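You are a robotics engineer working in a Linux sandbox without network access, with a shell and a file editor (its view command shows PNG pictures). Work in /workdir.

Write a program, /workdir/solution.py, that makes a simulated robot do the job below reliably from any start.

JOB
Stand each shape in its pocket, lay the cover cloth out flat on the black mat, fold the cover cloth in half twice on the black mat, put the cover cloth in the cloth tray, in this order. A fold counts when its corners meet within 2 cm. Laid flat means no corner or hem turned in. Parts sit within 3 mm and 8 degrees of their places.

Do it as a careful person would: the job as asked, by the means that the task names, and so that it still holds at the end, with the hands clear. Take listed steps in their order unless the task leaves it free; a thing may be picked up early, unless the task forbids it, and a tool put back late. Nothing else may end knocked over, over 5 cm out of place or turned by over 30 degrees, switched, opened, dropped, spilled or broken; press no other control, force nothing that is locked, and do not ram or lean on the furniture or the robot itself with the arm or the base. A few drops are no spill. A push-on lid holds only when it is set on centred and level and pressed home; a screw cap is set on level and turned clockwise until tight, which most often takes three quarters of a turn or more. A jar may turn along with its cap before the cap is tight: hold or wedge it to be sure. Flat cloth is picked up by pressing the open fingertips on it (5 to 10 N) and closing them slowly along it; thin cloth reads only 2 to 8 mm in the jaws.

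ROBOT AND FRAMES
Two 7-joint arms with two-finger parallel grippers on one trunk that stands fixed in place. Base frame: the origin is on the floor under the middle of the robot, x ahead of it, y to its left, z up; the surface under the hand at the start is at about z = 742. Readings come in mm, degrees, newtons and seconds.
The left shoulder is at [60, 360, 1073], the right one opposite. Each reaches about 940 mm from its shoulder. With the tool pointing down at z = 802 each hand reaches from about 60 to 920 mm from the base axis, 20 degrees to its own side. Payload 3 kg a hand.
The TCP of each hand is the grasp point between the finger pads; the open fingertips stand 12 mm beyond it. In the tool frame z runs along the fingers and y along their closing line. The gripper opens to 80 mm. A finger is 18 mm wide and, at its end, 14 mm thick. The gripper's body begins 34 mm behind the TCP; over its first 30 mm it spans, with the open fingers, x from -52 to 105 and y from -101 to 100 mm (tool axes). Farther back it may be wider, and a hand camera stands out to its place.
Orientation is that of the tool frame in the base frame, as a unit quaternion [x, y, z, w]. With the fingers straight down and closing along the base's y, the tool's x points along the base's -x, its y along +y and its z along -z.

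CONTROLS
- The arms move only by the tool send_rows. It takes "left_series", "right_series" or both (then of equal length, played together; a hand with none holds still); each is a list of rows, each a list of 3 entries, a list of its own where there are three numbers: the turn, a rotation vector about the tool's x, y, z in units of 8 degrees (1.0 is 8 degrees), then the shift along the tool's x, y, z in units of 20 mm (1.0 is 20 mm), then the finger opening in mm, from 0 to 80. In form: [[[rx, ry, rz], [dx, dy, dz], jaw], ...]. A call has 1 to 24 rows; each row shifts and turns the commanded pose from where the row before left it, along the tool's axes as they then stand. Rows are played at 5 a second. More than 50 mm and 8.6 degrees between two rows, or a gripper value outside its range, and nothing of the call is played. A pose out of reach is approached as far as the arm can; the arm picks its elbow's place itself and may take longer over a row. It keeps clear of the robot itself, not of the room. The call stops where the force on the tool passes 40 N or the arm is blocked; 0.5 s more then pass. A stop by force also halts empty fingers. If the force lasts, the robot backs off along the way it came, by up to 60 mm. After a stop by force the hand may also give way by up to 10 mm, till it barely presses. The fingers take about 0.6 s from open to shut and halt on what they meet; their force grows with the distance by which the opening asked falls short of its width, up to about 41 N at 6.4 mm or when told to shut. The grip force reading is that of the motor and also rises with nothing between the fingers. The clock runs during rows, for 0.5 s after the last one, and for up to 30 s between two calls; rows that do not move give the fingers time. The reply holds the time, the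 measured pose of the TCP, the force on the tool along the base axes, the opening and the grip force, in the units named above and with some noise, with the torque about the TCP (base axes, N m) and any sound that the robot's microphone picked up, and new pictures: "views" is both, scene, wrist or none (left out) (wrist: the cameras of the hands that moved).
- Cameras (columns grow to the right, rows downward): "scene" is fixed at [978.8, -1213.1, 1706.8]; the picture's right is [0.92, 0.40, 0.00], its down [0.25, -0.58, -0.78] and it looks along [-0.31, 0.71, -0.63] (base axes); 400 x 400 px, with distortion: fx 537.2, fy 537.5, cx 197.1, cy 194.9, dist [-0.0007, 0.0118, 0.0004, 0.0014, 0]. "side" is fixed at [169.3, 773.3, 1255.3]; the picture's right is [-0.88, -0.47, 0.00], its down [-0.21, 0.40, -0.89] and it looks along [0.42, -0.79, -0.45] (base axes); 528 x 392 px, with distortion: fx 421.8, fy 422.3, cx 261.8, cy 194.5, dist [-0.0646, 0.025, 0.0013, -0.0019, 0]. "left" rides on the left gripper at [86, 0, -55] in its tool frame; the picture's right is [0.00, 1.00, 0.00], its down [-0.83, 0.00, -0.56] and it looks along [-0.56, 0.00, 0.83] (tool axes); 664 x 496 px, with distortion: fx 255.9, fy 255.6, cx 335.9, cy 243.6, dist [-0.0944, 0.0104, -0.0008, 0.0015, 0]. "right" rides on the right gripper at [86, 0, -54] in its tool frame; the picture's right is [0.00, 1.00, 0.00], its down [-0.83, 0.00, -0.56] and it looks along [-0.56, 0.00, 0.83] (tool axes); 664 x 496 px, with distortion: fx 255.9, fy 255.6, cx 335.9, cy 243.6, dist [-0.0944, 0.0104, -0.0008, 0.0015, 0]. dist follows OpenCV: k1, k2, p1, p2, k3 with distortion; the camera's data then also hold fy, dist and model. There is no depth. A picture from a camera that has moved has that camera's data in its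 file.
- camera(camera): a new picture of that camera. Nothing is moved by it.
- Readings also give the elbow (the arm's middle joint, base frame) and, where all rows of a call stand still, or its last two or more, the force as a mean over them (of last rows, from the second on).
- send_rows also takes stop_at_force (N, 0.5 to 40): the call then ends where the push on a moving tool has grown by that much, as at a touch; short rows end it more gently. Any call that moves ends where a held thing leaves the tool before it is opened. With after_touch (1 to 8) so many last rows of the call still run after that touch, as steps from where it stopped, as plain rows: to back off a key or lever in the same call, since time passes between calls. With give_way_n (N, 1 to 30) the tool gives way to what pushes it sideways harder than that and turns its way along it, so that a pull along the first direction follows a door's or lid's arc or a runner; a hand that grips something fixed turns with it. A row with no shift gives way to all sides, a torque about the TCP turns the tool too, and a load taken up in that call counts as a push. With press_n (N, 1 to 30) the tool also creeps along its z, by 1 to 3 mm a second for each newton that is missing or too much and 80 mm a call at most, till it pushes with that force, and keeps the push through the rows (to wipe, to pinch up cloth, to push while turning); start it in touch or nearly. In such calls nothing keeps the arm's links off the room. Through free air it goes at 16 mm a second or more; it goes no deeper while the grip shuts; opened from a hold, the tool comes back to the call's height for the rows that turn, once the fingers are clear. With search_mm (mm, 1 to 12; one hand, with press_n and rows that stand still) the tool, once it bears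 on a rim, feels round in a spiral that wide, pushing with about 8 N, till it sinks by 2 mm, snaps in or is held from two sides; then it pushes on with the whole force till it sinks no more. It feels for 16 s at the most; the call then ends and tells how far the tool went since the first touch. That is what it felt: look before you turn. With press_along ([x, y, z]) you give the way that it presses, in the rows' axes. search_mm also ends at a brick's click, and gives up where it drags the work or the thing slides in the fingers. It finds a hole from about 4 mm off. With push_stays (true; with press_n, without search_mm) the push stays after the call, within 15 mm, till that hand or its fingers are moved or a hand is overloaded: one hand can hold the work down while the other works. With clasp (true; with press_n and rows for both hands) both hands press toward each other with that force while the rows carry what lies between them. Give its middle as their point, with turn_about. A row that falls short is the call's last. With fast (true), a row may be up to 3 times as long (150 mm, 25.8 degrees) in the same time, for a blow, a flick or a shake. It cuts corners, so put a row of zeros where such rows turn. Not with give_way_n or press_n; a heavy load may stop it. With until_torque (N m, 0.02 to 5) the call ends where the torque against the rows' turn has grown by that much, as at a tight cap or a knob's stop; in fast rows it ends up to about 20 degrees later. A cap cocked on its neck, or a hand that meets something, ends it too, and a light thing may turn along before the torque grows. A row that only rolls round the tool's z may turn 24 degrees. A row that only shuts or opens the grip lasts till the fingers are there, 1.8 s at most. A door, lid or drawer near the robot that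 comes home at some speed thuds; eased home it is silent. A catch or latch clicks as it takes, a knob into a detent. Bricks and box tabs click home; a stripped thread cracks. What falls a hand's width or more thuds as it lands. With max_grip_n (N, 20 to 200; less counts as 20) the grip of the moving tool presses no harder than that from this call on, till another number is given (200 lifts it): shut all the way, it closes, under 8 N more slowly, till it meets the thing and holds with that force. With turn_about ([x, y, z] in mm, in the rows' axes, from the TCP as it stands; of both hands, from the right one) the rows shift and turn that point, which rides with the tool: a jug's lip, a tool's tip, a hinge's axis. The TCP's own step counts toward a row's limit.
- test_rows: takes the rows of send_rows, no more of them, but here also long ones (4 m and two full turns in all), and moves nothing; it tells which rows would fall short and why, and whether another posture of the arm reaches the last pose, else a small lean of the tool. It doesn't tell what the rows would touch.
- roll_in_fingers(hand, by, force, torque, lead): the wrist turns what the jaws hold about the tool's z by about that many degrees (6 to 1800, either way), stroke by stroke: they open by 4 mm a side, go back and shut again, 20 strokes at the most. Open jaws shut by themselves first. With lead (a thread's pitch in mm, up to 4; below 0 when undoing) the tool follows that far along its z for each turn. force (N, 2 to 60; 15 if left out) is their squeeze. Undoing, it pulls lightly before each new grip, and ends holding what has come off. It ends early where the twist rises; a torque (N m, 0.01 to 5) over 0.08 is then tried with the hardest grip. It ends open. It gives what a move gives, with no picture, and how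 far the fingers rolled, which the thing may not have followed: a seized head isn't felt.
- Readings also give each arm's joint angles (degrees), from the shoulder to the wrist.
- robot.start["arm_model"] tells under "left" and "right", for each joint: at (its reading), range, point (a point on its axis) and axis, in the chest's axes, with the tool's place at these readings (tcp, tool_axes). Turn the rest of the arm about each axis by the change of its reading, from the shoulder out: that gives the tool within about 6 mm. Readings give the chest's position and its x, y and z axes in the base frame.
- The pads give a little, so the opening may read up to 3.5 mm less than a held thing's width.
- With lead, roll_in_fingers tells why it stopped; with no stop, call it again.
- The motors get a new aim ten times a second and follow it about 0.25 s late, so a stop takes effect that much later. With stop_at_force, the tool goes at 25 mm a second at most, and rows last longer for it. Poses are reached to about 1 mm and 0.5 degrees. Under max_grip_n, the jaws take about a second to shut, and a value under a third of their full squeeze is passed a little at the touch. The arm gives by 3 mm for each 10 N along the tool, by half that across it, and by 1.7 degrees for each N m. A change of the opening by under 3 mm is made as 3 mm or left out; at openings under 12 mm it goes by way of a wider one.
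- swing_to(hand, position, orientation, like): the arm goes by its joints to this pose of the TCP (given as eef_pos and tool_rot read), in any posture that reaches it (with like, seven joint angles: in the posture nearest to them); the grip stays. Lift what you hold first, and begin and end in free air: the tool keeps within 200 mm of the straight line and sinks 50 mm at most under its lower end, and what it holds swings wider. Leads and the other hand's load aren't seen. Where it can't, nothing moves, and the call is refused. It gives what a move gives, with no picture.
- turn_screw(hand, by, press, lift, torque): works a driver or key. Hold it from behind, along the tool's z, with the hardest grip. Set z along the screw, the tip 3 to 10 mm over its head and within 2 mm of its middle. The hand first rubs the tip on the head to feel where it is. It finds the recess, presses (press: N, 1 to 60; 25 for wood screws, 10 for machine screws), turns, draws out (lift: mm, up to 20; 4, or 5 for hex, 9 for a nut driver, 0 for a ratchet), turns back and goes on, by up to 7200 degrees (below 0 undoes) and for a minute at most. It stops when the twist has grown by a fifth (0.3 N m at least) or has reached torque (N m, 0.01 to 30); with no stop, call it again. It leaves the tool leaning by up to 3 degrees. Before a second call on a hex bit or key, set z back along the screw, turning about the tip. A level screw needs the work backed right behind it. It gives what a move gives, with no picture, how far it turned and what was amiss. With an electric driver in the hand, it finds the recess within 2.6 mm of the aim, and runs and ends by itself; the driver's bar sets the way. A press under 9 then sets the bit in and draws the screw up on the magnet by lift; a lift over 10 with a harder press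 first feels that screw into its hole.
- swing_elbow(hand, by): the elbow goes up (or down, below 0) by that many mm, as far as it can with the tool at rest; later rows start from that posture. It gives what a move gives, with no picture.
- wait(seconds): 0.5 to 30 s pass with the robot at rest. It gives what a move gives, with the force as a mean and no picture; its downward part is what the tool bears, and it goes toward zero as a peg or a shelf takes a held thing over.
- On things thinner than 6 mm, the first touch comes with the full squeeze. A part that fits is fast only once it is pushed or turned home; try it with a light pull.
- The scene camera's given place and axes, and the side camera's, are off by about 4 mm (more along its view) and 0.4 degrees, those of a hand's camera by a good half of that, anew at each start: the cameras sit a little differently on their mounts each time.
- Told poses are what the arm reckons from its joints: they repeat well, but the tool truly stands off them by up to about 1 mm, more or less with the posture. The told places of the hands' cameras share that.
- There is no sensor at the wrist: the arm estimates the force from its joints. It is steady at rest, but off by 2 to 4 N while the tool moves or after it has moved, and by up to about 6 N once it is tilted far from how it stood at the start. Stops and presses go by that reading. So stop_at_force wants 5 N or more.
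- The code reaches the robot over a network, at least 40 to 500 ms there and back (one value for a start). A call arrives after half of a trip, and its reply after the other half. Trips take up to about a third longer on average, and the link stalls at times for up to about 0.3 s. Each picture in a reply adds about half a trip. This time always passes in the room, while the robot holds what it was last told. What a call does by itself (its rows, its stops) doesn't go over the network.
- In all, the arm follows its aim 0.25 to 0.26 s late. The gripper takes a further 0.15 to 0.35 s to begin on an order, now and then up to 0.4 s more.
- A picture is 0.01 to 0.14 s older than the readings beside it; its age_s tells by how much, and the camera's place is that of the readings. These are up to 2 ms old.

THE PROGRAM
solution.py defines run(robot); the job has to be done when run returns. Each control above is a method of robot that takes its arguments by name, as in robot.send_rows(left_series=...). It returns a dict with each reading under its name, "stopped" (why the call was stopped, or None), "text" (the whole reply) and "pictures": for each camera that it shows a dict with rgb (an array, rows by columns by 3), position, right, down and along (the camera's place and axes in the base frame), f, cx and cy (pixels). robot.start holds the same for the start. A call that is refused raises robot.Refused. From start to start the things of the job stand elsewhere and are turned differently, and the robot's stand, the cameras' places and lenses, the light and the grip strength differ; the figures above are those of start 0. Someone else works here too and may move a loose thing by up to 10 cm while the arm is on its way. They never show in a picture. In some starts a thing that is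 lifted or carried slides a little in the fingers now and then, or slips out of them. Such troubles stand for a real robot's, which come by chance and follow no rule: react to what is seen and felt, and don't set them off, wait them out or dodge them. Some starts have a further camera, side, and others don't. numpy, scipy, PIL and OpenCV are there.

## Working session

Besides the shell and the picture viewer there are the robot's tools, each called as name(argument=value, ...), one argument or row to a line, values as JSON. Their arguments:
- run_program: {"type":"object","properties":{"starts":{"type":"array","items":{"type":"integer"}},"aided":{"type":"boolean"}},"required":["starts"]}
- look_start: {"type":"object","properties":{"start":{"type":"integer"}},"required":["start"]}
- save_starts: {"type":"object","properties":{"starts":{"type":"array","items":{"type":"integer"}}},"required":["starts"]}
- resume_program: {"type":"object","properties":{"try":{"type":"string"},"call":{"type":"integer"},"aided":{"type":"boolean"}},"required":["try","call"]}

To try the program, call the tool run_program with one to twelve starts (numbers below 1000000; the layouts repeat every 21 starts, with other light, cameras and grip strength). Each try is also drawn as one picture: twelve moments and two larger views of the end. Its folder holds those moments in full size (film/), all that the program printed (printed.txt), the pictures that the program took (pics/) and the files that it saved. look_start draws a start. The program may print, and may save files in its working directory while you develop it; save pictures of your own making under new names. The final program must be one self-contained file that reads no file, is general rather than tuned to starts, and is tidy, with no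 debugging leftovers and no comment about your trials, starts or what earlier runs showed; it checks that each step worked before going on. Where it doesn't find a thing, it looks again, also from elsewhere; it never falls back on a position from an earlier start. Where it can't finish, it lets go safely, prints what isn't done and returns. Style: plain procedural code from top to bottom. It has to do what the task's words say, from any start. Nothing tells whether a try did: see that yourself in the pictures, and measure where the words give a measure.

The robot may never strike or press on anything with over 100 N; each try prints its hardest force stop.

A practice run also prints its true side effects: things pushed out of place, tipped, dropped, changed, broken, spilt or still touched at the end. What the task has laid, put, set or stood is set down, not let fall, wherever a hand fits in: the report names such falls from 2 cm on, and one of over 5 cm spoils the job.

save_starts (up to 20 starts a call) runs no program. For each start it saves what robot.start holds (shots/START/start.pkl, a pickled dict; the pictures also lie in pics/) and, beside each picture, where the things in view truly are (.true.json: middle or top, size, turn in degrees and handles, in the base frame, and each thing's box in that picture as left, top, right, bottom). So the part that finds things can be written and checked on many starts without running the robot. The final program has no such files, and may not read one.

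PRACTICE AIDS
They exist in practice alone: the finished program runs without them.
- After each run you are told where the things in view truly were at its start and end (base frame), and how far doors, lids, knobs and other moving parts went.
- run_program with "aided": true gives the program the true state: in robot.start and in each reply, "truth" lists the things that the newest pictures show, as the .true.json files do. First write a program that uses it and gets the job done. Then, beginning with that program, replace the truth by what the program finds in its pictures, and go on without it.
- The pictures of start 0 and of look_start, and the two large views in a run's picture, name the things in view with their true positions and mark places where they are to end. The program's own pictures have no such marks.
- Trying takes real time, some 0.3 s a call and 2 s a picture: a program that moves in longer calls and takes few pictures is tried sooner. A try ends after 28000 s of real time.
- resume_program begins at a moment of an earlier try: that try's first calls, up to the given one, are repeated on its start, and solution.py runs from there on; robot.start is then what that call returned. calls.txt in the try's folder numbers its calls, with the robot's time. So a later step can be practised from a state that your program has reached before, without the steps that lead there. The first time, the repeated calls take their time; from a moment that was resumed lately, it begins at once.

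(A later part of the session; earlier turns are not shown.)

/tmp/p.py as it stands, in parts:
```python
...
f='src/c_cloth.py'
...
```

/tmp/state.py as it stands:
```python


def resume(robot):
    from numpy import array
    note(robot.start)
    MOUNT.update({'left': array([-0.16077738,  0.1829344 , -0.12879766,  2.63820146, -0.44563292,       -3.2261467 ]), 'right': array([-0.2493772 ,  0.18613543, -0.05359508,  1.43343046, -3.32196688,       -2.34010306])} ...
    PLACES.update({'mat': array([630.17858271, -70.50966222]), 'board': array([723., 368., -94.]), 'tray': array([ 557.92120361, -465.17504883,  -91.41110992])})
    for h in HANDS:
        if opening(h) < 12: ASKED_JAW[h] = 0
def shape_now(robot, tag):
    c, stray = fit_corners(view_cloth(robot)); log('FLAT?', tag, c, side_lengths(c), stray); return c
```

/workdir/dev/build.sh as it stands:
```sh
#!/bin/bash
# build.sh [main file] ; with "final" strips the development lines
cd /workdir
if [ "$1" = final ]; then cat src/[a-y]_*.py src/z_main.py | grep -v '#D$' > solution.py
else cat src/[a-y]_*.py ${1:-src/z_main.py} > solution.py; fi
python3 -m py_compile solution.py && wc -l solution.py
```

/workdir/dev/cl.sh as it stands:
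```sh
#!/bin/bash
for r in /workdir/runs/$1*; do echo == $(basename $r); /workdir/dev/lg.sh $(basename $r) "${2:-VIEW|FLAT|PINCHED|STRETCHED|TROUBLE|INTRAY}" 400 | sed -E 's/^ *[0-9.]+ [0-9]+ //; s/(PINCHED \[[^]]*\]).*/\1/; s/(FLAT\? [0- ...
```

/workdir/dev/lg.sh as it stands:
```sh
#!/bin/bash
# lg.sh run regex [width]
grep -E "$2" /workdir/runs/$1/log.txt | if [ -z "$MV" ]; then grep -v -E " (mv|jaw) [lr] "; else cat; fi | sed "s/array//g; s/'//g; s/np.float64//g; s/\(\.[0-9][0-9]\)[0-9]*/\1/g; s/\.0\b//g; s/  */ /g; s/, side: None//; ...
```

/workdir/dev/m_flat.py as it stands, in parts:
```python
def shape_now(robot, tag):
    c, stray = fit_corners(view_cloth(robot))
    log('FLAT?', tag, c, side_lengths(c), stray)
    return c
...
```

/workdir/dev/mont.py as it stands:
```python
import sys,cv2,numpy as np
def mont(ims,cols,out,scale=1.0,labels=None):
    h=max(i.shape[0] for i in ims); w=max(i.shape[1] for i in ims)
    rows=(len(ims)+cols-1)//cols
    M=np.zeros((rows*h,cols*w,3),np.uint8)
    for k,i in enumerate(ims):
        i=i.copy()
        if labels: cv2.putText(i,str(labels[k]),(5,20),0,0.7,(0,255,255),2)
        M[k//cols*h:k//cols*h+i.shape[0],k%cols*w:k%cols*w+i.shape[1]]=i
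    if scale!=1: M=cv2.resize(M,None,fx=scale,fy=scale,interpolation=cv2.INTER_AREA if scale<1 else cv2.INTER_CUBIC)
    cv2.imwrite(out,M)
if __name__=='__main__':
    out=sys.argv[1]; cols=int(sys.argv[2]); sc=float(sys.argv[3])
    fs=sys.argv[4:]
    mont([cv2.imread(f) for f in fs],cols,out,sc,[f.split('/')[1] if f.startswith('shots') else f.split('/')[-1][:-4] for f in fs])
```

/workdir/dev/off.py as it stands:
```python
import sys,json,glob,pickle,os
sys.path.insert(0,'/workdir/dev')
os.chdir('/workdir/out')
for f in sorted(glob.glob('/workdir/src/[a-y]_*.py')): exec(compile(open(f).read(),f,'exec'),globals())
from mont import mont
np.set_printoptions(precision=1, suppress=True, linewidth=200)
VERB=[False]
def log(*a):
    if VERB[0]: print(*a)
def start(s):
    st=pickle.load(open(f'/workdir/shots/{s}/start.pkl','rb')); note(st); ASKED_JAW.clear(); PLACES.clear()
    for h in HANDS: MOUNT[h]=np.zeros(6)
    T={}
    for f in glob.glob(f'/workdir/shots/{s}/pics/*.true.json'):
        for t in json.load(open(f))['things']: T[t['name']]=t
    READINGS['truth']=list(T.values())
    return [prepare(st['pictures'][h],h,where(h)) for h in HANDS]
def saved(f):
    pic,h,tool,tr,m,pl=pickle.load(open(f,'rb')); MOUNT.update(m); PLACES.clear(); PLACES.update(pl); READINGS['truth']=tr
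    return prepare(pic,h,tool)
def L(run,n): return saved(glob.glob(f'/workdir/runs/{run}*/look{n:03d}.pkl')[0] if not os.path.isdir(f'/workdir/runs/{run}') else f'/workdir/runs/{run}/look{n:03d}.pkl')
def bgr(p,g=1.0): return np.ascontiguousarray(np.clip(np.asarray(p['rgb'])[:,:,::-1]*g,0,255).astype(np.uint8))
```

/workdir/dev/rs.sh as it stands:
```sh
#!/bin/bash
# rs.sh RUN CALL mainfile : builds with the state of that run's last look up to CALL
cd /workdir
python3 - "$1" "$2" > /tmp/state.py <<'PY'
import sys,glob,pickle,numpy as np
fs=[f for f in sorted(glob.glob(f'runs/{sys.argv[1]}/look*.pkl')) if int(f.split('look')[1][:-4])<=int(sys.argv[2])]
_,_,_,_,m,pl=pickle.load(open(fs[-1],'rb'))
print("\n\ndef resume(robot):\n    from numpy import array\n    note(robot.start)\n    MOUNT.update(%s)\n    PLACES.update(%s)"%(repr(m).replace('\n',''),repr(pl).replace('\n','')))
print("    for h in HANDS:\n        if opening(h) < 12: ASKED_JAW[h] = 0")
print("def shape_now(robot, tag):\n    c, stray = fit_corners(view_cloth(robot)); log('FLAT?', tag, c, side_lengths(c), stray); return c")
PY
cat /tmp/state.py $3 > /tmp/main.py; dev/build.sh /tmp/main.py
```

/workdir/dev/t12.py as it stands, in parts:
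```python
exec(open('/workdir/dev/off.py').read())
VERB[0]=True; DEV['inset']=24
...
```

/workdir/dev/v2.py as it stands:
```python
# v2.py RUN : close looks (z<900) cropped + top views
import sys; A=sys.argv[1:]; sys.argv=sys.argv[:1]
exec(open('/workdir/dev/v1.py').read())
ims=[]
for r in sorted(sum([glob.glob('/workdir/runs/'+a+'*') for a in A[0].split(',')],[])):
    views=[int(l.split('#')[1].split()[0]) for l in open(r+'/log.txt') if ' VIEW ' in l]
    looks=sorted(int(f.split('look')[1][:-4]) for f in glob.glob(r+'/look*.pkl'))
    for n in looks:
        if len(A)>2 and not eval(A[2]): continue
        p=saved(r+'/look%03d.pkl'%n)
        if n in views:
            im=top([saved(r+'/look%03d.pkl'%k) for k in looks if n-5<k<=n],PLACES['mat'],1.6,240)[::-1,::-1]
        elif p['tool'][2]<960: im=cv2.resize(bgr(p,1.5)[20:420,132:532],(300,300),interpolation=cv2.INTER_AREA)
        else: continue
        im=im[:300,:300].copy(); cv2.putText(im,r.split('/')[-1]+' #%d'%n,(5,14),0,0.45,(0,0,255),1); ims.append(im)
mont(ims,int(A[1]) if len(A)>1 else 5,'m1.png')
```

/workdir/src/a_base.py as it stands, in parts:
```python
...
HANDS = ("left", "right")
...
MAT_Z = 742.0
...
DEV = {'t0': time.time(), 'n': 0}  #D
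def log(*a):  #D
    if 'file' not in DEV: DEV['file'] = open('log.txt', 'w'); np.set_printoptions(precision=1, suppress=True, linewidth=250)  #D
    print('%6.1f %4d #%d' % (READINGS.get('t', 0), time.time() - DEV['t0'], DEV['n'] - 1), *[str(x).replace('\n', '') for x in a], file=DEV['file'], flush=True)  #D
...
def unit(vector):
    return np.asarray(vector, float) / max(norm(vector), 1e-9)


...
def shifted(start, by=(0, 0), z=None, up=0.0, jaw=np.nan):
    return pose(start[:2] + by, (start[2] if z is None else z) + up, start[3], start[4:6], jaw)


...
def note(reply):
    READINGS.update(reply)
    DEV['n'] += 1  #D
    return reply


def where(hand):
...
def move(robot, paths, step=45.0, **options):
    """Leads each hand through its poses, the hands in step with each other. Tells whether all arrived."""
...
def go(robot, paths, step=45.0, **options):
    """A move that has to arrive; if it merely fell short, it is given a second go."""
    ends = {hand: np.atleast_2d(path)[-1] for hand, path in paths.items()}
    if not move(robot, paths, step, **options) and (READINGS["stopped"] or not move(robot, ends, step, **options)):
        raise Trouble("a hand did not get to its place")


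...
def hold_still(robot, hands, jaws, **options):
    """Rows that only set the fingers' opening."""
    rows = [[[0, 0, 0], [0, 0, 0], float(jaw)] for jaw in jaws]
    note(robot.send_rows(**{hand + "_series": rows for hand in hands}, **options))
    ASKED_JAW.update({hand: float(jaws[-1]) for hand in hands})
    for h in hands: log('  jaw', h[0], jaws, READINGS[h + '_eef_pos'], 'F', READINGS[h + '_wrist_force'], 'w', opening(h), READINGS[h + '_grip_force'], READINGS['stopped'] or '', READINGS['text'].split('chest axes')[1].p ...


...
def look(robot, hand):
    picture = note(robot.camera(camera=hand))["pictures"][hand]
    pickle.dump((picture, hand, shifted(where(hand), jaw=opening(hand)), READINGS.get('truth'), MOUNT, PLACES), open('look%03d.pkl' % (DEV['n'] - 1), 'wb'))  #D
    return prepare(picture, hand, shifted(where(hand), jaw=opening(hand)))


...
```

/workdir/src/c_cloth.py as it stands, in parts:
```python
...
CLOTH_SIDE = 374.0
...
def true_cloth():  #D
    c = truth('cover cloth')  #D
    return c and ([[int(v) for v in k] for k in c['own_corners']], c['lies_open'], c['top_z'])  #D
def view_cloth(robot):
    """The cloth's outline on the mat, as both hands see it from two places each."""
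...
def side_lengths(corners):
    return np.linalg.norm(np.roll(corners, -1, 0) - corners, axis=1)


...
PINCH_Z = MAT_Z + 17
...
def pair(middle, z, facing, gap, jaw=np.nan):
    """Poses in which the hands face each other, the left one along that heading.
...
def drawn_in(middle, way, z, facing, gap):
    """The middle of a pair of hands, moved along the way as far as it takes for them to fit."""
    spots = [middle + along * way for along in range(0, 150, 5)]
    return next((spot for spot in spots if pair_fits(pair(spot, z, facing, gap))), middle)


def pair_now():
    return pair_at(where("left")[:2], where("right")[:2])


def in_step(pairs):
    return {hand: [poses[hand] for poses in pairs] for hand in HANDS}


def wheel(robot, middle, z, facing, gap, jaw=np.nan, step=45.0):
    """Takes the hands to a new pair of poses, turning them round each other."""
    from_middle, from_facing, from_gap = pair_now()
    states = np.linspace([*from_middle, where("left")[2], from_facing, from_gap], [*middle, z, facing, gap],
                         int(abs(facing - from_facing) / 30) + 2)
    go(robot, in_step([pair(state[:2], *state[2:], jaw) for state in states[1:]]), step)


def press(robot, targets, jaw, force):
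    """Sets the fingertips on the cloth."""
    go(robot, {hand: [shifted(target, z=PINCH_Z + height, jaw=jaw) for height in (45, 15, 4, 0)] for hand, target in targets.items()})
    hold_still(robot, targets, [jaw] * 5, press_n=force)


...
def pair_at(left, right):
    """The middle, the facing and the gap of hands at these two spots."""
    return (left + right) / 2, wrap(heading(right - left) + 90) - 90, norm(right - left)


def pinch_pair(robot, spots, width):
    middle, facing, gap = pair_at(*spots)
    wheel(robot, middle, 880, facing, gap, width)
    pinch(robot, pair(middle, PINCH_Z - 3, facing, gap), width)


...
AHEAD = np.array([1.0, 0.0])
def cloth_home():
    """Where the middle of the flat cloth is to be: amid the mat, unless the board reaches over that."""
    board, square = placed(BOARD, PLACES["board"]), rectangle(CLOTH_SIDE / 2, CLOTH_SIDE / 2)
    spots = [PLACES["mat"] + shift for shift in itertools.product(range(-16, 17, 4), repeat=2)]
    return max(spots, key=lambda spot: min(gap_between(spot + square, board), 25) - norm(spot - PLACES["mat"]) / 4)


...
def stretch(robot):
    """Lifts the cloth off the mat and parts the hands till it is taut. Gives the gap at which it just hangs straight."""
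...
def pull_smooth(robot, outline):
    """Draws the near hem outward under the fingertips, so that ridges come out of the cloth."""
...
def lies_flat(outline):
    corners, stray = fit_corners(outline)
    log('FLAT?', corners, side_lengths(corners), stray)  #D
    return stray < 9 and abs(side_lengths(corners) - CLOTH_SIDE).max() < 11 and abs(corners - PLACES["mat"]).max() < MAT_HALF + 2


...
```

View /workdir/out/m1.png

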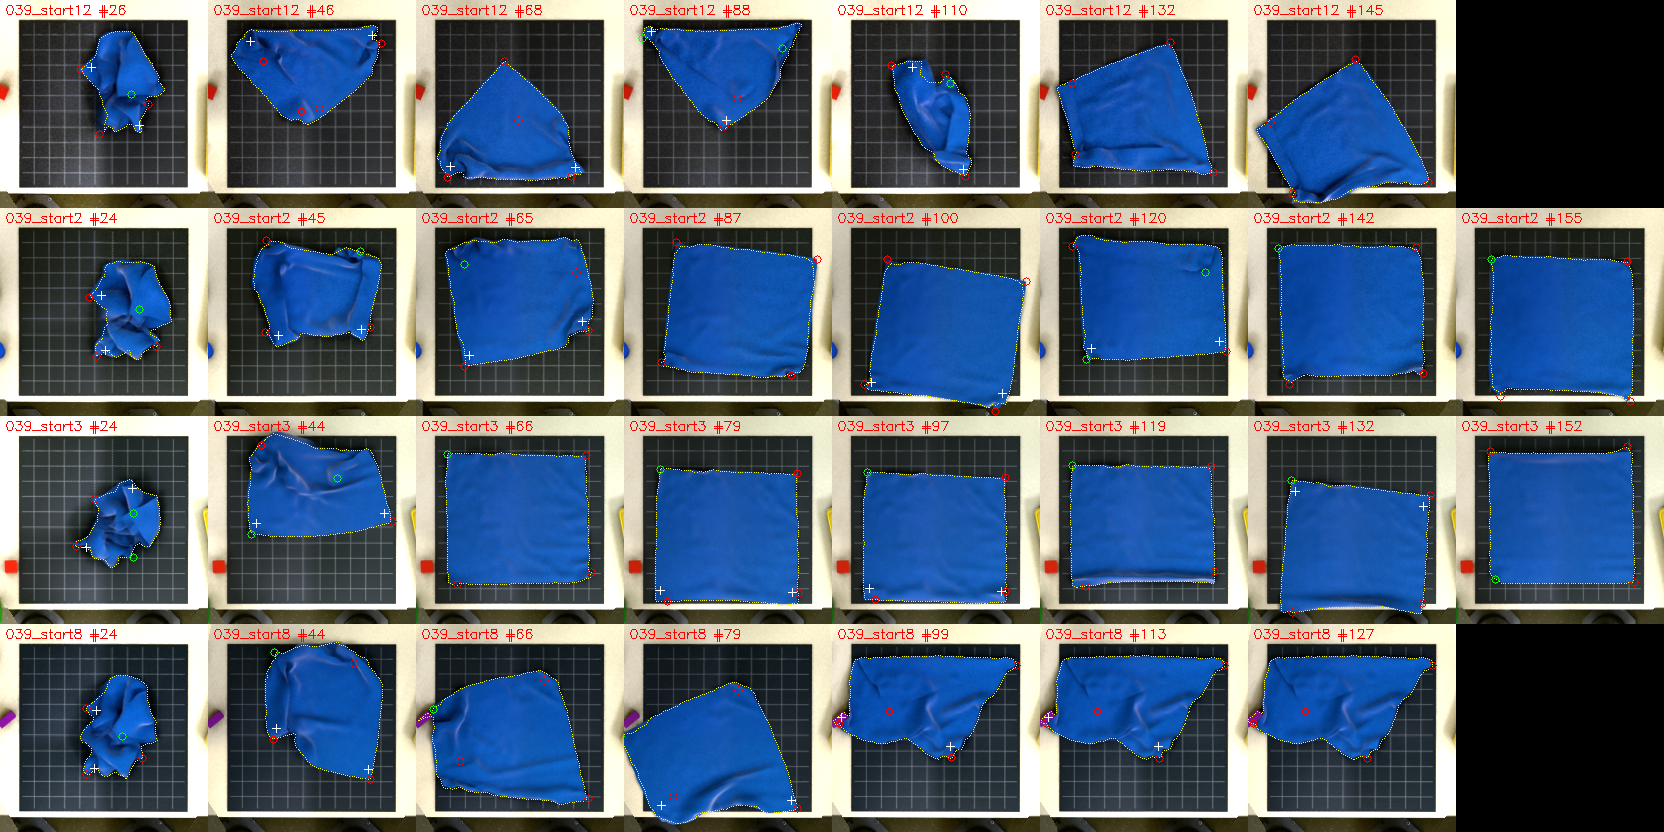

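```bash
cd /workdir && cat > dev/v3.py <<'EOF'
# v3.py RUN n1,n2,... [cols] : raw looks, enlarged
import sys; A=sys.argv[1:]; sys.argv=sys.argv[:1]
exec(open('/workdir/dev/off.py').read())
ims=[]
for spec in A[0].split(';'):
  r,ns=spec.split(':')
  looks=sorted(int(f.split('look')[1][:-4]) for f in glob.glob('/workdir/runs/'+r+'/look*.pkl'))
  for n in looks:
    p=saved('/workdir/runs/'+r+'/look%03d.pkl'%n); z=p['tool'][2]
    if not eval(ns): continue
    im=bgr(p,1.5)[40:400,152:512].copy(); cv2.putText(im,r+' #%d %s'%(n,p['hand']),(5,14),0,0.45,(0,0,255),1); ims.append(im)
mont(ims,int(A[1]) if len(A)>1 else 4,'m1.png')
EOF
python3 dev/v3.py "039_start3:z<850;039_start2:z<850 and n>130"; ls runs/039_start3/film runs/039_start3/pics | head -30 | tr '\n' ' '
```

```text
runs/039_start3/film: 00_0s.png 01_19s.png 02_40s.png 03_59s.png 04_78s.png 05_96s.png 06_112s.png 07_135s.png 08_163s.png 09_194s.png 10_228s.png 11_259s.png  runs/039_start3/pics: 000_left.json 000_left.png 000_right.json 000_right.png 000_scene.json 000_scene.png 000_side.json 000_side.png 001_left.json 001_left.png 002_right.json 002_right.png 006_right.json 006_right.png 008_right.json 
```

View /workdir/out/m1.png

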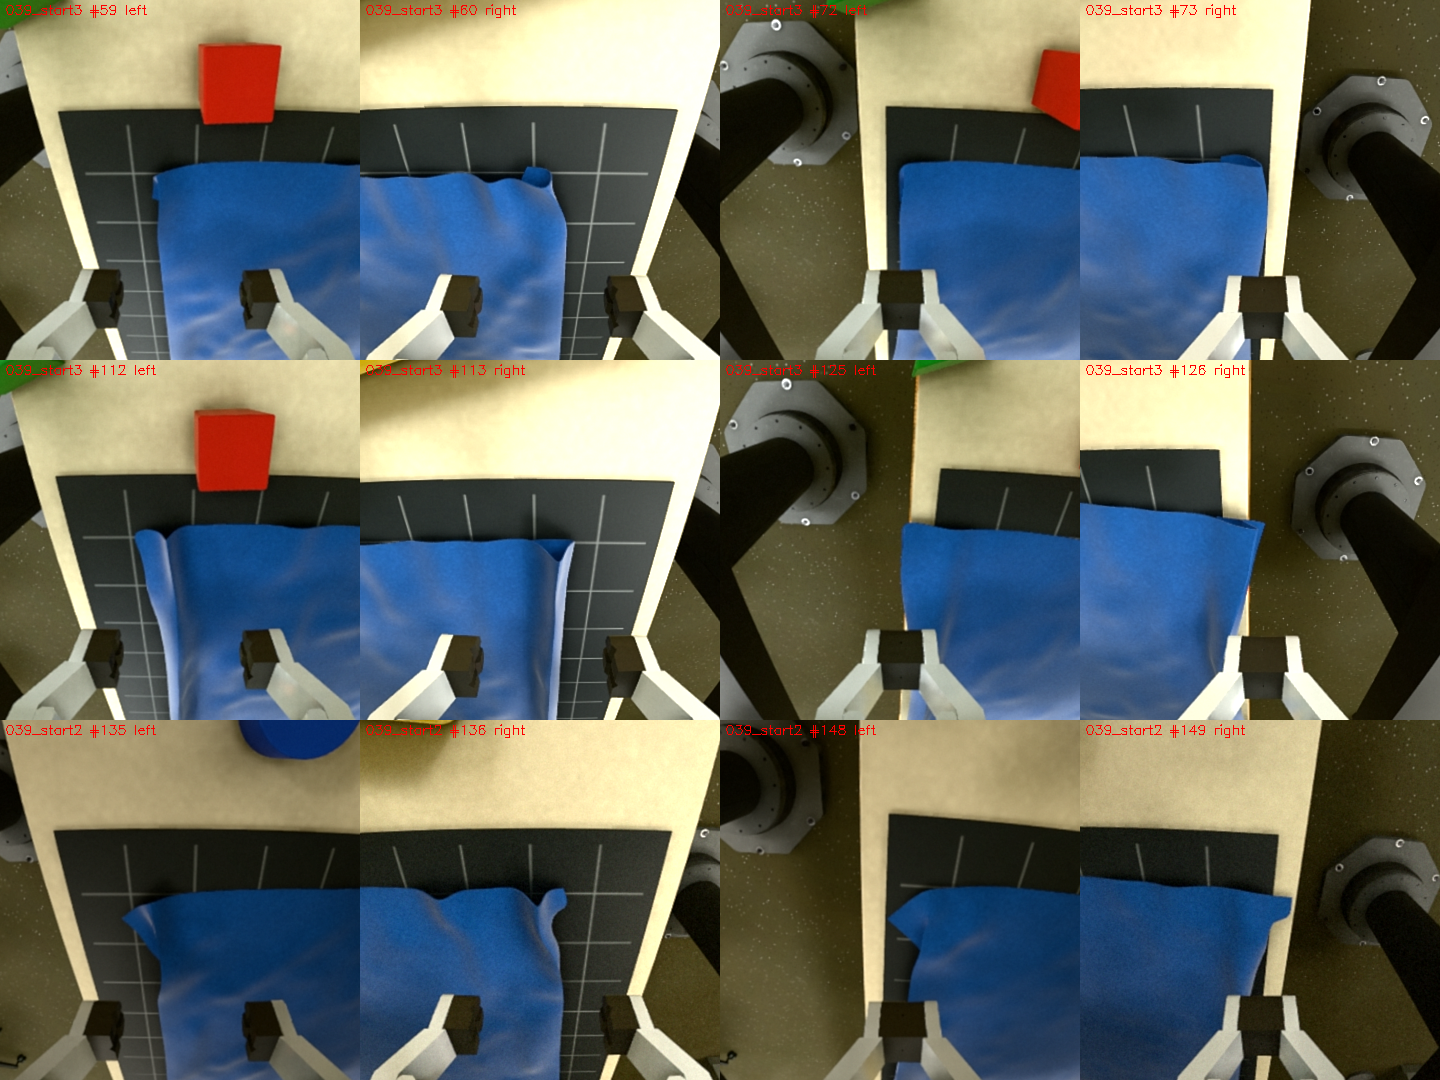

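```bash
cd /workdir && cat > dev/m_x.py <<'EOF'
def near_spots(c, side, depth):
    u = unit(c[2] - c[1])
    return c[1] + side * u + depth * unit(c[0] - c[1]), c[2] - side * u + depth * unit(c[3] - c[2])
def both(robot):
    look(robot, 'left'); look(robot, 'right'); log('DOWN', true_cloth())
def run(robot):
    resume(robot); DEV['looks'] = 1
    c = shape_now(robot, 0)
    middle, facing, gap = pair_at(*near_spots(c, 50, 70))
    wheel(robot, middle, 840, facing, gap, 1)
    press(robot, pair(middle, PINCH_Z - 3, facing, gap), 1, 5)
    move(robot, {hand: shifted(where(hand), 80 * AHEAD) for hand in HANDS}, step=10, press_n=5)
    go(robot, {hand: [shifted(where(hand), z=830), shifted(where(hand), -90 * AHEAD, z=830)] for hand in HANDS})
    both(robot)
    o = view_cloth(robot); lies_flat(o)
    pull_smooth(robot, o)
    shape_now(robot, 0)
EOF
dev/rs.sh 039_start3 66 dev/m_x.py
```

```text
1515 solution.py
```

resume_program(
  try="039_start3",
  call=66,
  aided=true,
)

```text
start 3: the program ran to its end; ended at 160 s after 32 calls; force stops 0; side effects: none; picture: runs/040_start3/film.png
truly, at the start (base frame, mm): shape board middle [800.0, 294.0, 750.0], turned -6.0 degrees; square prism middle [454.0, 169.0, 762.0], turned 92.0 degrees; thick cylinder middle [556.0, 293.0, 758.0], turned -72.0 degrees; hexagonal prism middle [573.0, 365.0, 761.0], turned -162.0 degrees; triangular prism middle [355.0, 214.0, 760.0], turned 18.0 degrees; thin cylinder middle [444.0, 274.0, 765.0], turned 112.0 degrees; flat slab middle [420.0, 372.0, 758.0], turned -19.0 degrees; diamond prism middle [483.0, 380.0, 760.0], turned -74.0 degrees; oval prism middle [499.0, 452.0, 759.0], turned 85.0 degrees; cover cloth middle [560.0, -111.0,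 763.0], its own corners [[511.0, 2.0, 743.0], [482.0, -145.0, 758.0], [596.0, -145.0, 792.0], [633.0, -44.0, 743.0]], 23% lying open; black mat top [580.0, -70.0, 742.0], turned -90.0 degrees; cloth tray top [510.0, -473.0, 744.0], turned -79.0 degrees; cloth tray middle [510.0, -473.0, 757.0], turned -79.0 degrees
truly, at the end (base frame, mm): shape board middle [800.0, 294.0, 750.0], turned -6.0 degrees; square prism middle [454.0, 169.0, 762.0], turned 92.0 degrees; thick cylinder middle [556.0, 293.0, 758.0], turned -72.0 degrees; hexagonal prism middle [573.0, 365.0, 761.0], turned -162.0 degrees; triangular prism middle [355.0, 214.0, 760.0], turned 18.0 degrees; thin cylinder middle [444.0, 274.0, 765.0], turned 112.0 degrees; flat slab middle [420.0, 372.0, 758.0], turned -19.0 degrees; diamond prism middle [483.0, 380.0, 760.0], turned -74.0 degrees; oval prism middle [499.0, 452.0, 759.0], turned 85.0 degrees; cover cloth middle [529.0, -61.0, 744.0], its own corners [[720.0, 109.0, 755.0], [374.0, 101.0, 743.0], [364.0, -242.0, 743.0], [702.0, -247.0, 743.0]], 90% lying open; black mat top [580.0, -70.0, 742.0], turned -90.0 degrees; cloth tray top [510.0, -473.0, 744.0], turned -79.0 degrees; cloth tray middle [510.0, -473.0, 757.0], turned -79.0 degrees
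```

```bash
cd /workdir; sed -i '/^def run/,$d' dev/m_x.py && cat >> dev/m_x.py <<'EOF'
def run(robot):
    resume(robot); DEV['looks'] = 1
    c = shape_now(robot, 0)
    depth = 95 - (CLOTH_SIDE - side_lengths(c)[[0, 2]].mean())
    pinch_pair(robot, near_spots(c, 11, depth), 40)
    middle, facing, gap = pair_now()
    go(robot, pair(middle - 10 * AHEAD, MAT_Z + 110, facing, gap + 1), step=20)
    note(robot.wait(seconds=1.0)); both(robot)
    go(robot, in_step([pair(middle + x * AHEAD, MAT_Z + z, facing, gap + 1) for x, z in ((10, 92), (80, 26))]), step=30)
    hold_still(robot, HANDS, [45])
    go(robot, {hand: [shifted(where(hand), z=830), shifted(where(hand), -50 * AHEAD, z=830)] for hand in HANDS})
    both(robot)
    o = view_cloth(robot); lies_flat(o)
    pull_smooth(robot, o)
    shape_now(robot, 0)
EOF
dev/rs.sh 039_start3 66 dev/m_x.py
```

```text
1518 solution.py
```

resume_program(
  try="039_start3",
  call=66,
  aided=true,
)

```text
start 3: the program crashed; ended at 175 s after 38 calls; force stops 0; side effects: none; picture: runs/041_start3/film.png
truly, at the start (base frame, mm): shape board middle [800.0, 294.0, 750.0], turned -6.0 degrees; square prism middle [454.0, 169.0, 762.0], turned 92.0 degrees; thick cylinder middle [556.0, 293.0, 758.0], turned -72.0 degrees; hexagonal prism middle [573.0, 365.0, 761.0], turned -162.0 degrees; triangular prism middle [355.0, 214.0, 760.0], turned 18.0 degrees; thin cylinder middle [444.0, 274.0, 765.0], turned 112.0 degrees; flat slab middle [420.0, 372.0, 758.0], turned -19.0 degrees; diamond prism middle [483.0, 380.0, 760.0], turned -74.0 degrees; oval prism middle [499.0, 452.0, 759.0], turned 85.0 degrees; cover cloth middle [560.0, -111.0, 763.0], its own corners [[511.0, 2.0, 743.0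], [482.0, -145.0, 758.0], [596.0, -145.0, 792.0], [633.0, -44.0, 743.0]], 23% lying open; black mat top [580.0, -70.0, 742.0], turned -90.0 degrees; cloth tray top [510.0, -473.0, 744.0], turned -79.0 degrees; cloth tray middle [510.0, -473.0, 757.0], turned -79.0 degrees
truly, at the end (base frame, mm): shape board middle [800.0, 294.0, 750.0], turned -6.0 degrees; square prism middle [454.0, 169.0, 762.0], turned 92.0 degrees; thick cylinder middle [556.0, 293.0, 758.0], turned -72.0 degrees; hexagonal prism middle [573.0, 365.0, 761.0], turned -162.0 degrees; triangular prism middle [355.0, 214.0, 760.0], turned 18.0 degrees; thin cylinder middle [444.0, 274.0, 765.0], turned 112.0 degrees; flat slab middle [420.0, 372.0, 758.0], turned -19.0 degrees; diamond prism middle [483.0, 380.0, 760.0], turned -74.0 degrees; oval prism middle [499.0, 452.0, 759.0], turned 85.0 degrees; cover cloth middle [418.0, -65.0, 744.0], its own corners [[547.0, 119.0, 754.0], [324.0, 99.0, 737.0], [334.0, -252.0, 731.0], [545.0, -245.0, 743.0]], 57% lying open; black mat top [580.0, -70.0, 742.0], turned -90.0 degrees; cloth tray top [510.0, -473.0, 744.0], turned -79.0 degrees; cloth tray middle [510.0, -473.0, 757.0], turned -79.0 degrees
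Traceback (most recent call last):
  File "solution.py", line 1518, in run
    shape_now(robot, 0)
    ~~~~~~~~~^^^^^^^^^^
  File "solution.py", line 1498, in shape_now
    c, stray = fit_corners(view_cloth(robot)); log('FLAT?', tag, c, side_lengths(c), stray); return c
                           ~~~~~~~~~~^^^^^^^
  File "solution.py", line 1142, in view_cloth
    go(robot, views)
    ~~^^^^^^^^^^^^^^
  File "solution.py", line 215, in go
    raise Trouble("a hand did not get to its place")
<run_path>.Trouble: a hand did not get to its place
```

```bash
cd /workdir; dev/cl.sh 04 "VIEW|FLAT|PINCHED|TROUBLE|DOWN"; python3 dev/v2.py 040,041 7 "n>6"
```

```text
== 040_start3
#6 VIEW ([[750,119,755 411,92,743 444,-254,743 747,-242,743]],0.87,759) FLAT? 0 [342.4 370.3 327.9 362.8] 12.65 #13 DOWN ([[753,117,756 470,92,745 498,-254,743 747,-242,743]],0.7,774)
#19 VIEW ([[753,117,756 470,92,745 498,-254,743 747,-242,743]],0.7,774) FLAT? [277.4 368.3 259. 361.8] 8.36
#32 VIEW ([[720,109,755 374,101,743 364,-242,743 702,-247,743]],0.9,758) FLAT? 0 [341.5 371.2 348.3 362.1] 8.12 
== 041_start3
#6 VIEW ([[750,119,755 411,92,743 444,-254,743 747,-242,743]],0.87,759) FLAT? 0 [342.8 370.2 328.1 362.6] 12.75 P [0,2.1] P [10.7,2.1] #17 DOWN ([[687,113,755 444,95,782 473,-257,792 685,-242,743]],0.65,853) #22 DOWN ([[687,114,754 487,99,765 487,-260,743 685,-242,743]],0.54,765)
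#28 VIEW ([[687,114,754 487,99,765 487,-260,743 685,-242,743]],0.54,765) FLAT? [210.2 382.1 205.7 355. ] 11.05 
```

View /workdir/out/m1.png

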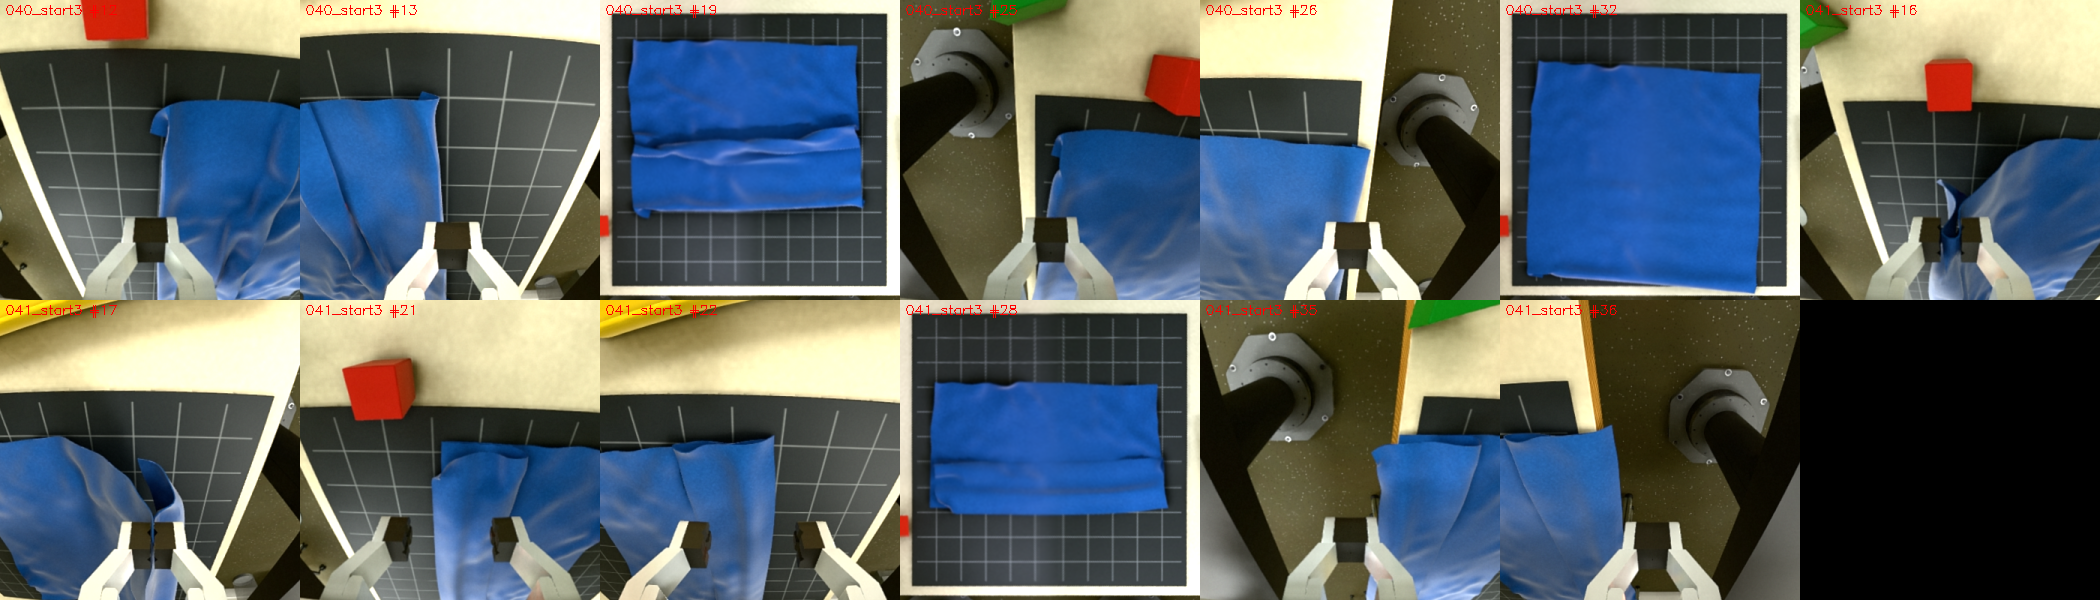

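```bash
cd /workdir && cat > dev/pin.py <<'EOF'
import sys,glob,re,ast
rows=[]
for r in sorted(sum([glob.glob('/workdir/runs/'+a+'*') for a in sys.argv[1].split(',')],[])):
    L=open(r+'/log.txt').read().split('\n')
    for i,l in enumerate(L):
        if 'PINCHED' not in l: continue
        for h in 'lr':
            js=[x for x in L[max(0,i-7):i] if ' jaw '+h in x]
            if len(js)<2 or js[-1].split('#')[1].split()[0]!=l.split('#')[1].split()[0]: continue
            p=lambda x:(ast.literal_eval(re.findall(r'(\[[^]]*\]) F',x)[0]),ast.literal_eval(re.findall(r'F (\[[^]]*\])',x)[0]),[float(v) for v in re.findall(r' w ([\d.]+) (-?[\d.]+)',x)[0]])
            a,b=p(js[-2]),p(js[-1])
            rows.append((b[2][0],'%s#%s%s w%.0f z%.1f F%.1f>%.1f:%.1f/%.0f'%(r.split('/')[-1].replace('_start','s'),l.split('#')[1].split()[0],h,a[2][0],a[0][2]-750,a[1][2],b[1][2],b[2][0],b[2][1])))
rows.sort(); print(len(rows)); print(' | '.join(r[1] for r in rows if eval(sys.argv[2]) ))
EOF
python3 dev/pin.py 034,035,037,039,041 "r[0]<1.9 or r[0]>5"
```

```text
89
034s2#112l w40 z13.0 F7.7>1.0:0.0/25 | 034s2#75l w40 z8.8 F8.0>3.4:0.0/25 | 034s2#93l w40 z11.6 F7.8>2.6:0.0/24 | 034s8#52l w40 z5.5 F7.6>6.7:0.0/25 | 034s8#88l w40 z5.5 F8.4>7.1:0.0/24 | 041s3#10l w40 z5.6 F6.8>6.3:0.0/34 | 034s8#70l w40 z5.6 F8.2>6.8:0.7/3 | 034s3#118l w40 z5.4 F6.5>6.7:1.8/45 | 034s3#118r w40 z5.4 F11.0>9.7:1.8/44 | 034s3#52l w40 z6.2 F9.1>2.3:1.8/44 | 034s3#52r w40 z5.5 F8.3>-0.3:1.8/44 | 034s3#74l w40 z5.3 F5.2>7.6:1.8/44 | 034s3#74r w40 z5.6 F7.7>9.7:1.8/44 | 034s3#96l w40 z5.2 F8.2>7.5:1.8/44 | 039s2#104r w40 z5.2 F8.4>8.5:1.8/36 | 039s2#69l w40 z5.2 F7.9>8.2:1.8/35 | 039s3#101r w40 z5.7 F10.6>5.2:1.8/44 | 039s3#136l w40 z5.4 F8.5>7.6:1.8/44 | 039s3#136r w40 z5.7 F7.2>6.4:1.8/44 | 039s3#48l w40 z5.6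 F7.6>7.7:1.8/44 | 039s3#48r w40 z5.8 F9.2>7.8:1.8/44 | 039s8#83l w40 z5.4 F7.4>5.5:1.8/33 | 034s2#53l w40 z6.4 F8.1>8.3:5.1/9 | 035s12#35l w40 z5.7 F8.0>7.5:6.1/11 | 039s2#28l w40 z7.7 F7.0>7.4:6.2/11 | 034s2#30l w40 z7.6 F7.8>9.2:6.6/16 | 034s12#32r w40 z8.1 F7.1>2.7:7.2/8 | 034s3#96r w40 z6.0 F7.2>10.8:7.8/22 | 041s3#13l w50 z5.8 F7.8>7.0:10.7/42 | 039s3#83r w40 z5.7 F29.6>2.5:20.0/0 | 039s3#83l w40 z6.3 F2.0>0.6:20.5/0
```

```bash
cd /workdir && sed -i '/^def run/,$d' dev/m_x.py && cat >> dev/m_x.py <<'EOF'
def final(robot, s, back, fwd):
    c = shape_now(robot, 0)
    pinch_pair(robot, near_spots(c, 12, s), 40)
    gap = stretch(robot)
    end = cloth_home() - (CLOTH_SIDE / 2 - s + 18 - 10) * AHEAD
    hanging = CLOTH_SIDE - s
    z = MAT_Z + hanging + 22
    turn = drawn_in(end + (hanging + 20) * AHEAD, -AHEAD, z, -90, gap)
    far = pair(turn, z, -90, gap)
    go(robot, {hand: shifted(far[hand], -196 * AHEAD) for hand in HANDS}, step=25)
    note(robot.wait(seconds=1.5))
    go(robot, in_step([far, pair(end, MAT_Z + s + 22, -90, gap)]), step=49.5)
    both(robot)
    go(robot, in_step([pair(end + x * AHEAD, z, -90, gap) for x, z in ((back / 2, MAT_Z + s - 4), (back, 761))]), step=20)
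    both(robot)
    move(robot, pair(end + (back - fwd) * AHEAD, 761, -90, gap), step=12)
    both(robot)
    hold_still(robot, HANDS, [0] * 3, press_n=5)
    hold_still(robot, HANDS, [45])
    go(robot, {hand: shifted(where(hand), z=830) for hand in HANDS})
    both(robot)
def run(robot):
    resume(robot); DEV['looks'] = 1
    final(robot, 55, 55, 65)
    final(robot, 37, 40, 50)
    shape_now(robot, 0)
EOF
dev/rs.sh 039_start3 44 dev/m_x.py
```

```text
1529 solution.py
```

resume_program(
  try="039_start3",
  call=44,
  aided=true,
)

```text
start 3: the program ran to its end; ended at 182 s after 66 calls; force stops 0; side effects: none; picture: runs/042_start3/film.png
truly, at the start (base frame, mm): shape board middle [800.0, 294.0, 750.0], turned -6.0 degrees; square prism middle [454.0, 169.0, 762.0], turned 92.0 degrees; thick cylinder middle [556.0, 293.0, 758.0], turned -72.0 degrees; hexagonal prism middle [573.0, 365.0, 761.0], turned -162.0 degrees; triangular prism middle [355.0, 214.0, 760.0], turned 18.0 degrees; thin cylinder middle [444.0, 274.0, 765.0], turned 112.0 degrees; flat slab middle [420.0, 372.0, 758.0], turned -19.0 degrees; diamond prism middle [483.0, 380.0, 760.0], turned -74.0 degrees; oval prism middle [499.0, 452.0, 759.0], turned 85.0 degrees; cover cloth middle [560.0, -111.0, 763.0], its own corners [[511.0, 2.0, 743.0], [482.0, -145.0, 758.0], [596.0, -145.0, 792.0], [633.0, -44.0, 743.0]], 23% lying open; black mat top [580.0, -70.0, 742.0], turned -90.0 degrees; cloth tray top [510.0, -473.0, 744.0], turned -79.0 degrees; cloth tray middle [510.0, -473.0, 757.0], turned -79.0 degrees
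truly, at the end (base frame, mm): shape board middle [800.0, 294.0, 750.0], turned -6.0 degrees; square prism middle [454.0, 169.0, 762.0], turned 92.0 degrees; thick cylinder middle [556.0, 293.0, 758.0], turned -72.0 degrees; hexagonal prism middle [573.0, 365.0, 761.0], turned -162.0 degrees; triangular prism middle [355.0, 214.0, 760.0], turned 18.0 degrees; thin cylinder middle [444.0, 274.0, 765.0], turned 112.0 degrees; flat slab middle [420.0, 372.0, 758.0], turned -19.0 degrees; diamond prism middle [483.0, 380.0, 760.0], turned -74.0 degrees; oval prism middle [499.0, 452.0, 759.0], turned 85.0 degrees; cover cloth middle [507.0, -77.0, 745.0], its own corners [[687.0, 104.0, 751.0], [391.0, 92.0, 743.0], [381.0, -264.0, 764.0], [666.0, -265.0, 743.0]], 78% lying open; black mat top [580.0, -70.0, 742.0], turned -90.0 degrees; cloth tray top [510.0, -473.0, 744.0], turned -79.0 degrees; cloth tray middle [510.0, -473.0, 757.0], turned -79.0 degrees
```

```bash
cd /workdir; dev/cl.sh 042 "VIEW|FLAT|PINCHED|TROUBLE|DOWN|STRETCHED"; python3 dev/v2.py 042 5 "n>5"
```

```text
== 042_start3
#6 VIEW ([[774,62,743 542,89,760 575,-278,743 687,-135,753]],0.57,780) FLAT? 0 [271.1 381.6 201.2 319.4] 31.00 P [1.8,1.6] gap 352.40 #19 DOWN ([[727,132,756 425,111,780 426,-260,804 746,-227,743]],0.81,821) #22 DOWN ([[726,134,755 468,110,755 482,-264,747 746,-227,743]],0.73,763) #25 DOWN ([[660,151,756 403,110,755 417,-264,750 701,-210,743]],0.75,762) #30 DOWN ([[637,158,756 383,110,752 393,-258,745 684,-204,743]],0.74,758)
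#36 VIEW ([[637,158,756 383,110,752 393,-258,745 684,-204,743]],0.74,758) FLAT? 0 [262.6 370.6 301.6 364.9] 12.47 P [6.2,3.1] gap 352.70 #49 DOWN ([[714,119,750 417,96,764 411,-273,781 720,-249,743]],0.81,802) #52 DOWN ([[714,119,751 448,95,745 450,-272,743 720,-249,743]],0.73,767) #55 DOWN ([[688,115,750 399,93,746 398,-273,743 686,-253,743]],0.78,771) #60 DOWN ([[687,104,751 391,92,743 381,-264,764 666,-265,743]],0.78,773)
#66 VIEW ([[687,104,751 391,92,743 381,-264,764 666,-265,743]],0.78,773) FLAT? 0 [302.1 364. 293.2 370.6] 18.04 
```

View /workdir/out/m1.png

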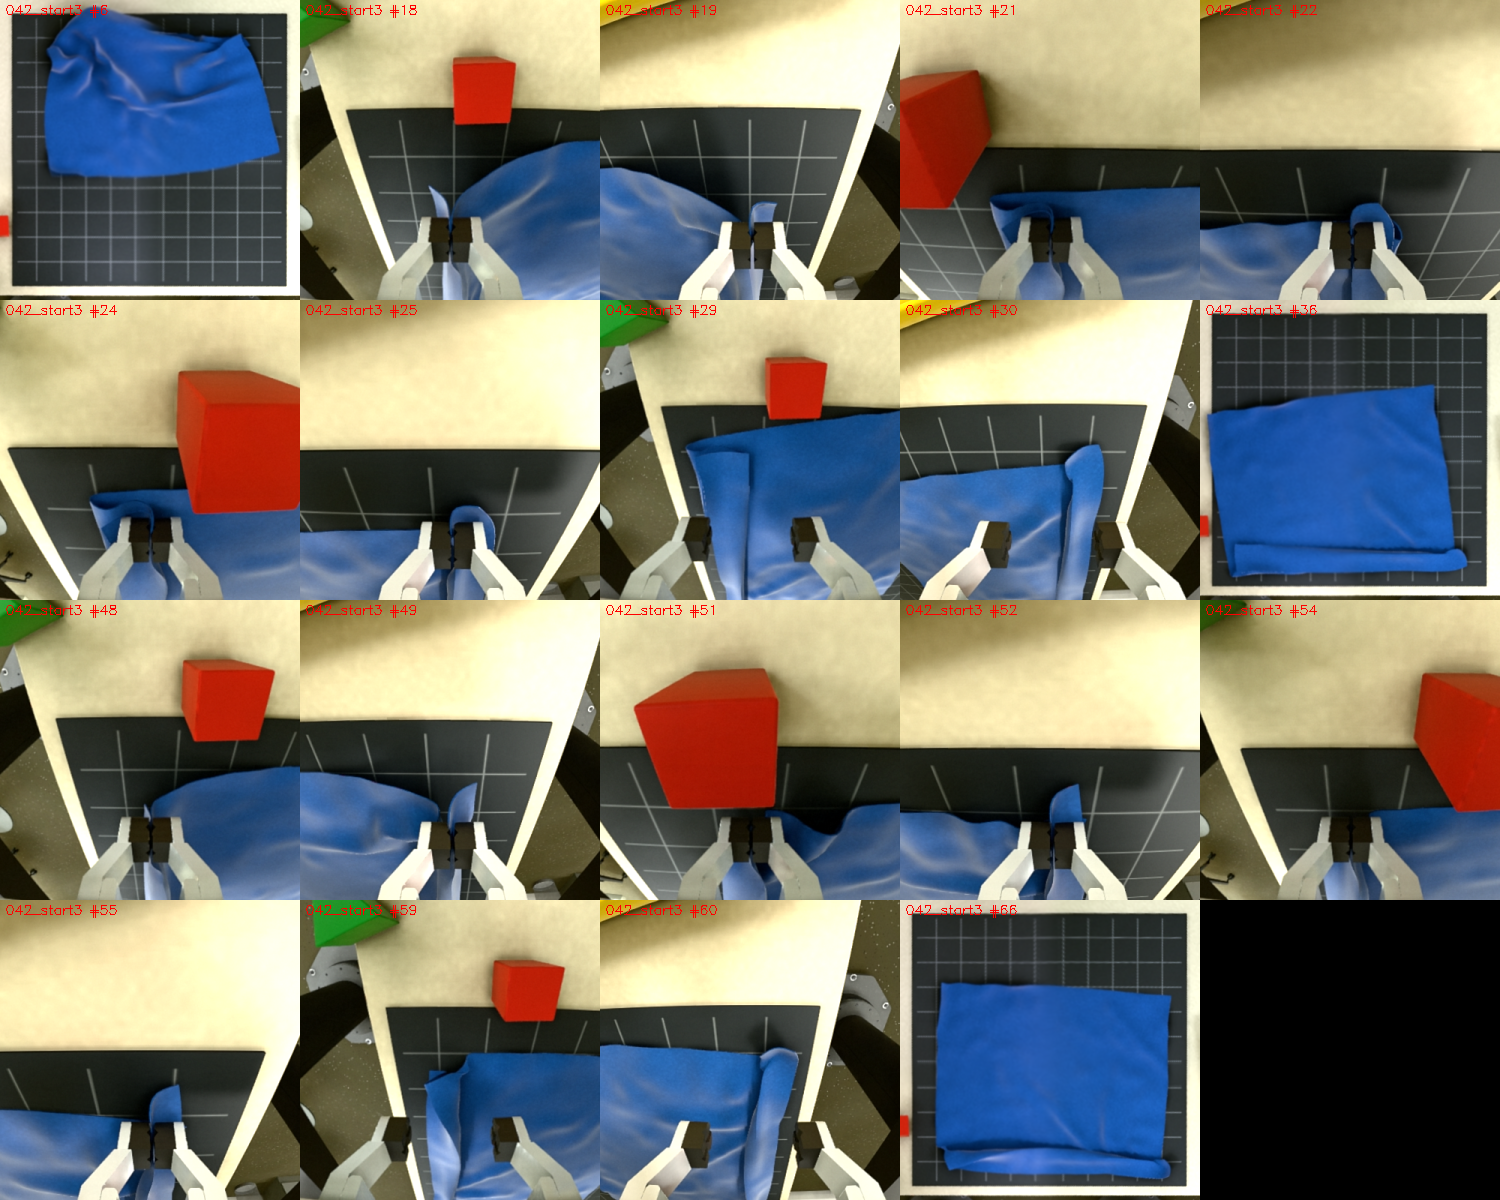

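```bash
cd /workdir && sed -i '/^def final/,$d' dev/m_x.py && cat >> dev/m_x.py <<'EOF'
def final(robot, c, s, zend):
    pinch_pair(robot, near_spots(c, 12, s), 40)
    gap = stretch(robot)
    end = cloth_home() - (CLOTH_SIDE / 2 - s - 10) * AHEAD
    hanging = CLOTH_SIDE - s
    z = MAT_Z + hanging + 22
    turn = drawn_in(end + (hanging + 10) * AHEAD, -AHEAD, z, -90, gap)
    far = pair(turn, z, -90, gap)
    go(robot, {hand: shifted(far[hand], -196 * AHEAD) for hand in HANDS}, step=25)
    note(robot.wait(seconds=1.5))
    go(robot, in_step([far, pair(end, zend, -90, gap)]), step=49.5)
    log('DOWN', true_cloth())
    hold_still(robot, HANDS, [40])
    go(robot, {hand: shifted(where(hand), z=830) for hand in HANDS})
    both(robot)
    return shape_now(robot, 0)
def run(robot):
    resume(robot); DEV['looks'] = 1
    c = shape_now(robot, 0)
    c = final(robot, c, 36, 800)
    c = final(robot, c, 20, 795)
    c = final(robot, c, 25, 820)
EOF
dev/rs.sh 039_start3 44 dev/m_x.py
```

```text
1525 solution.py
```

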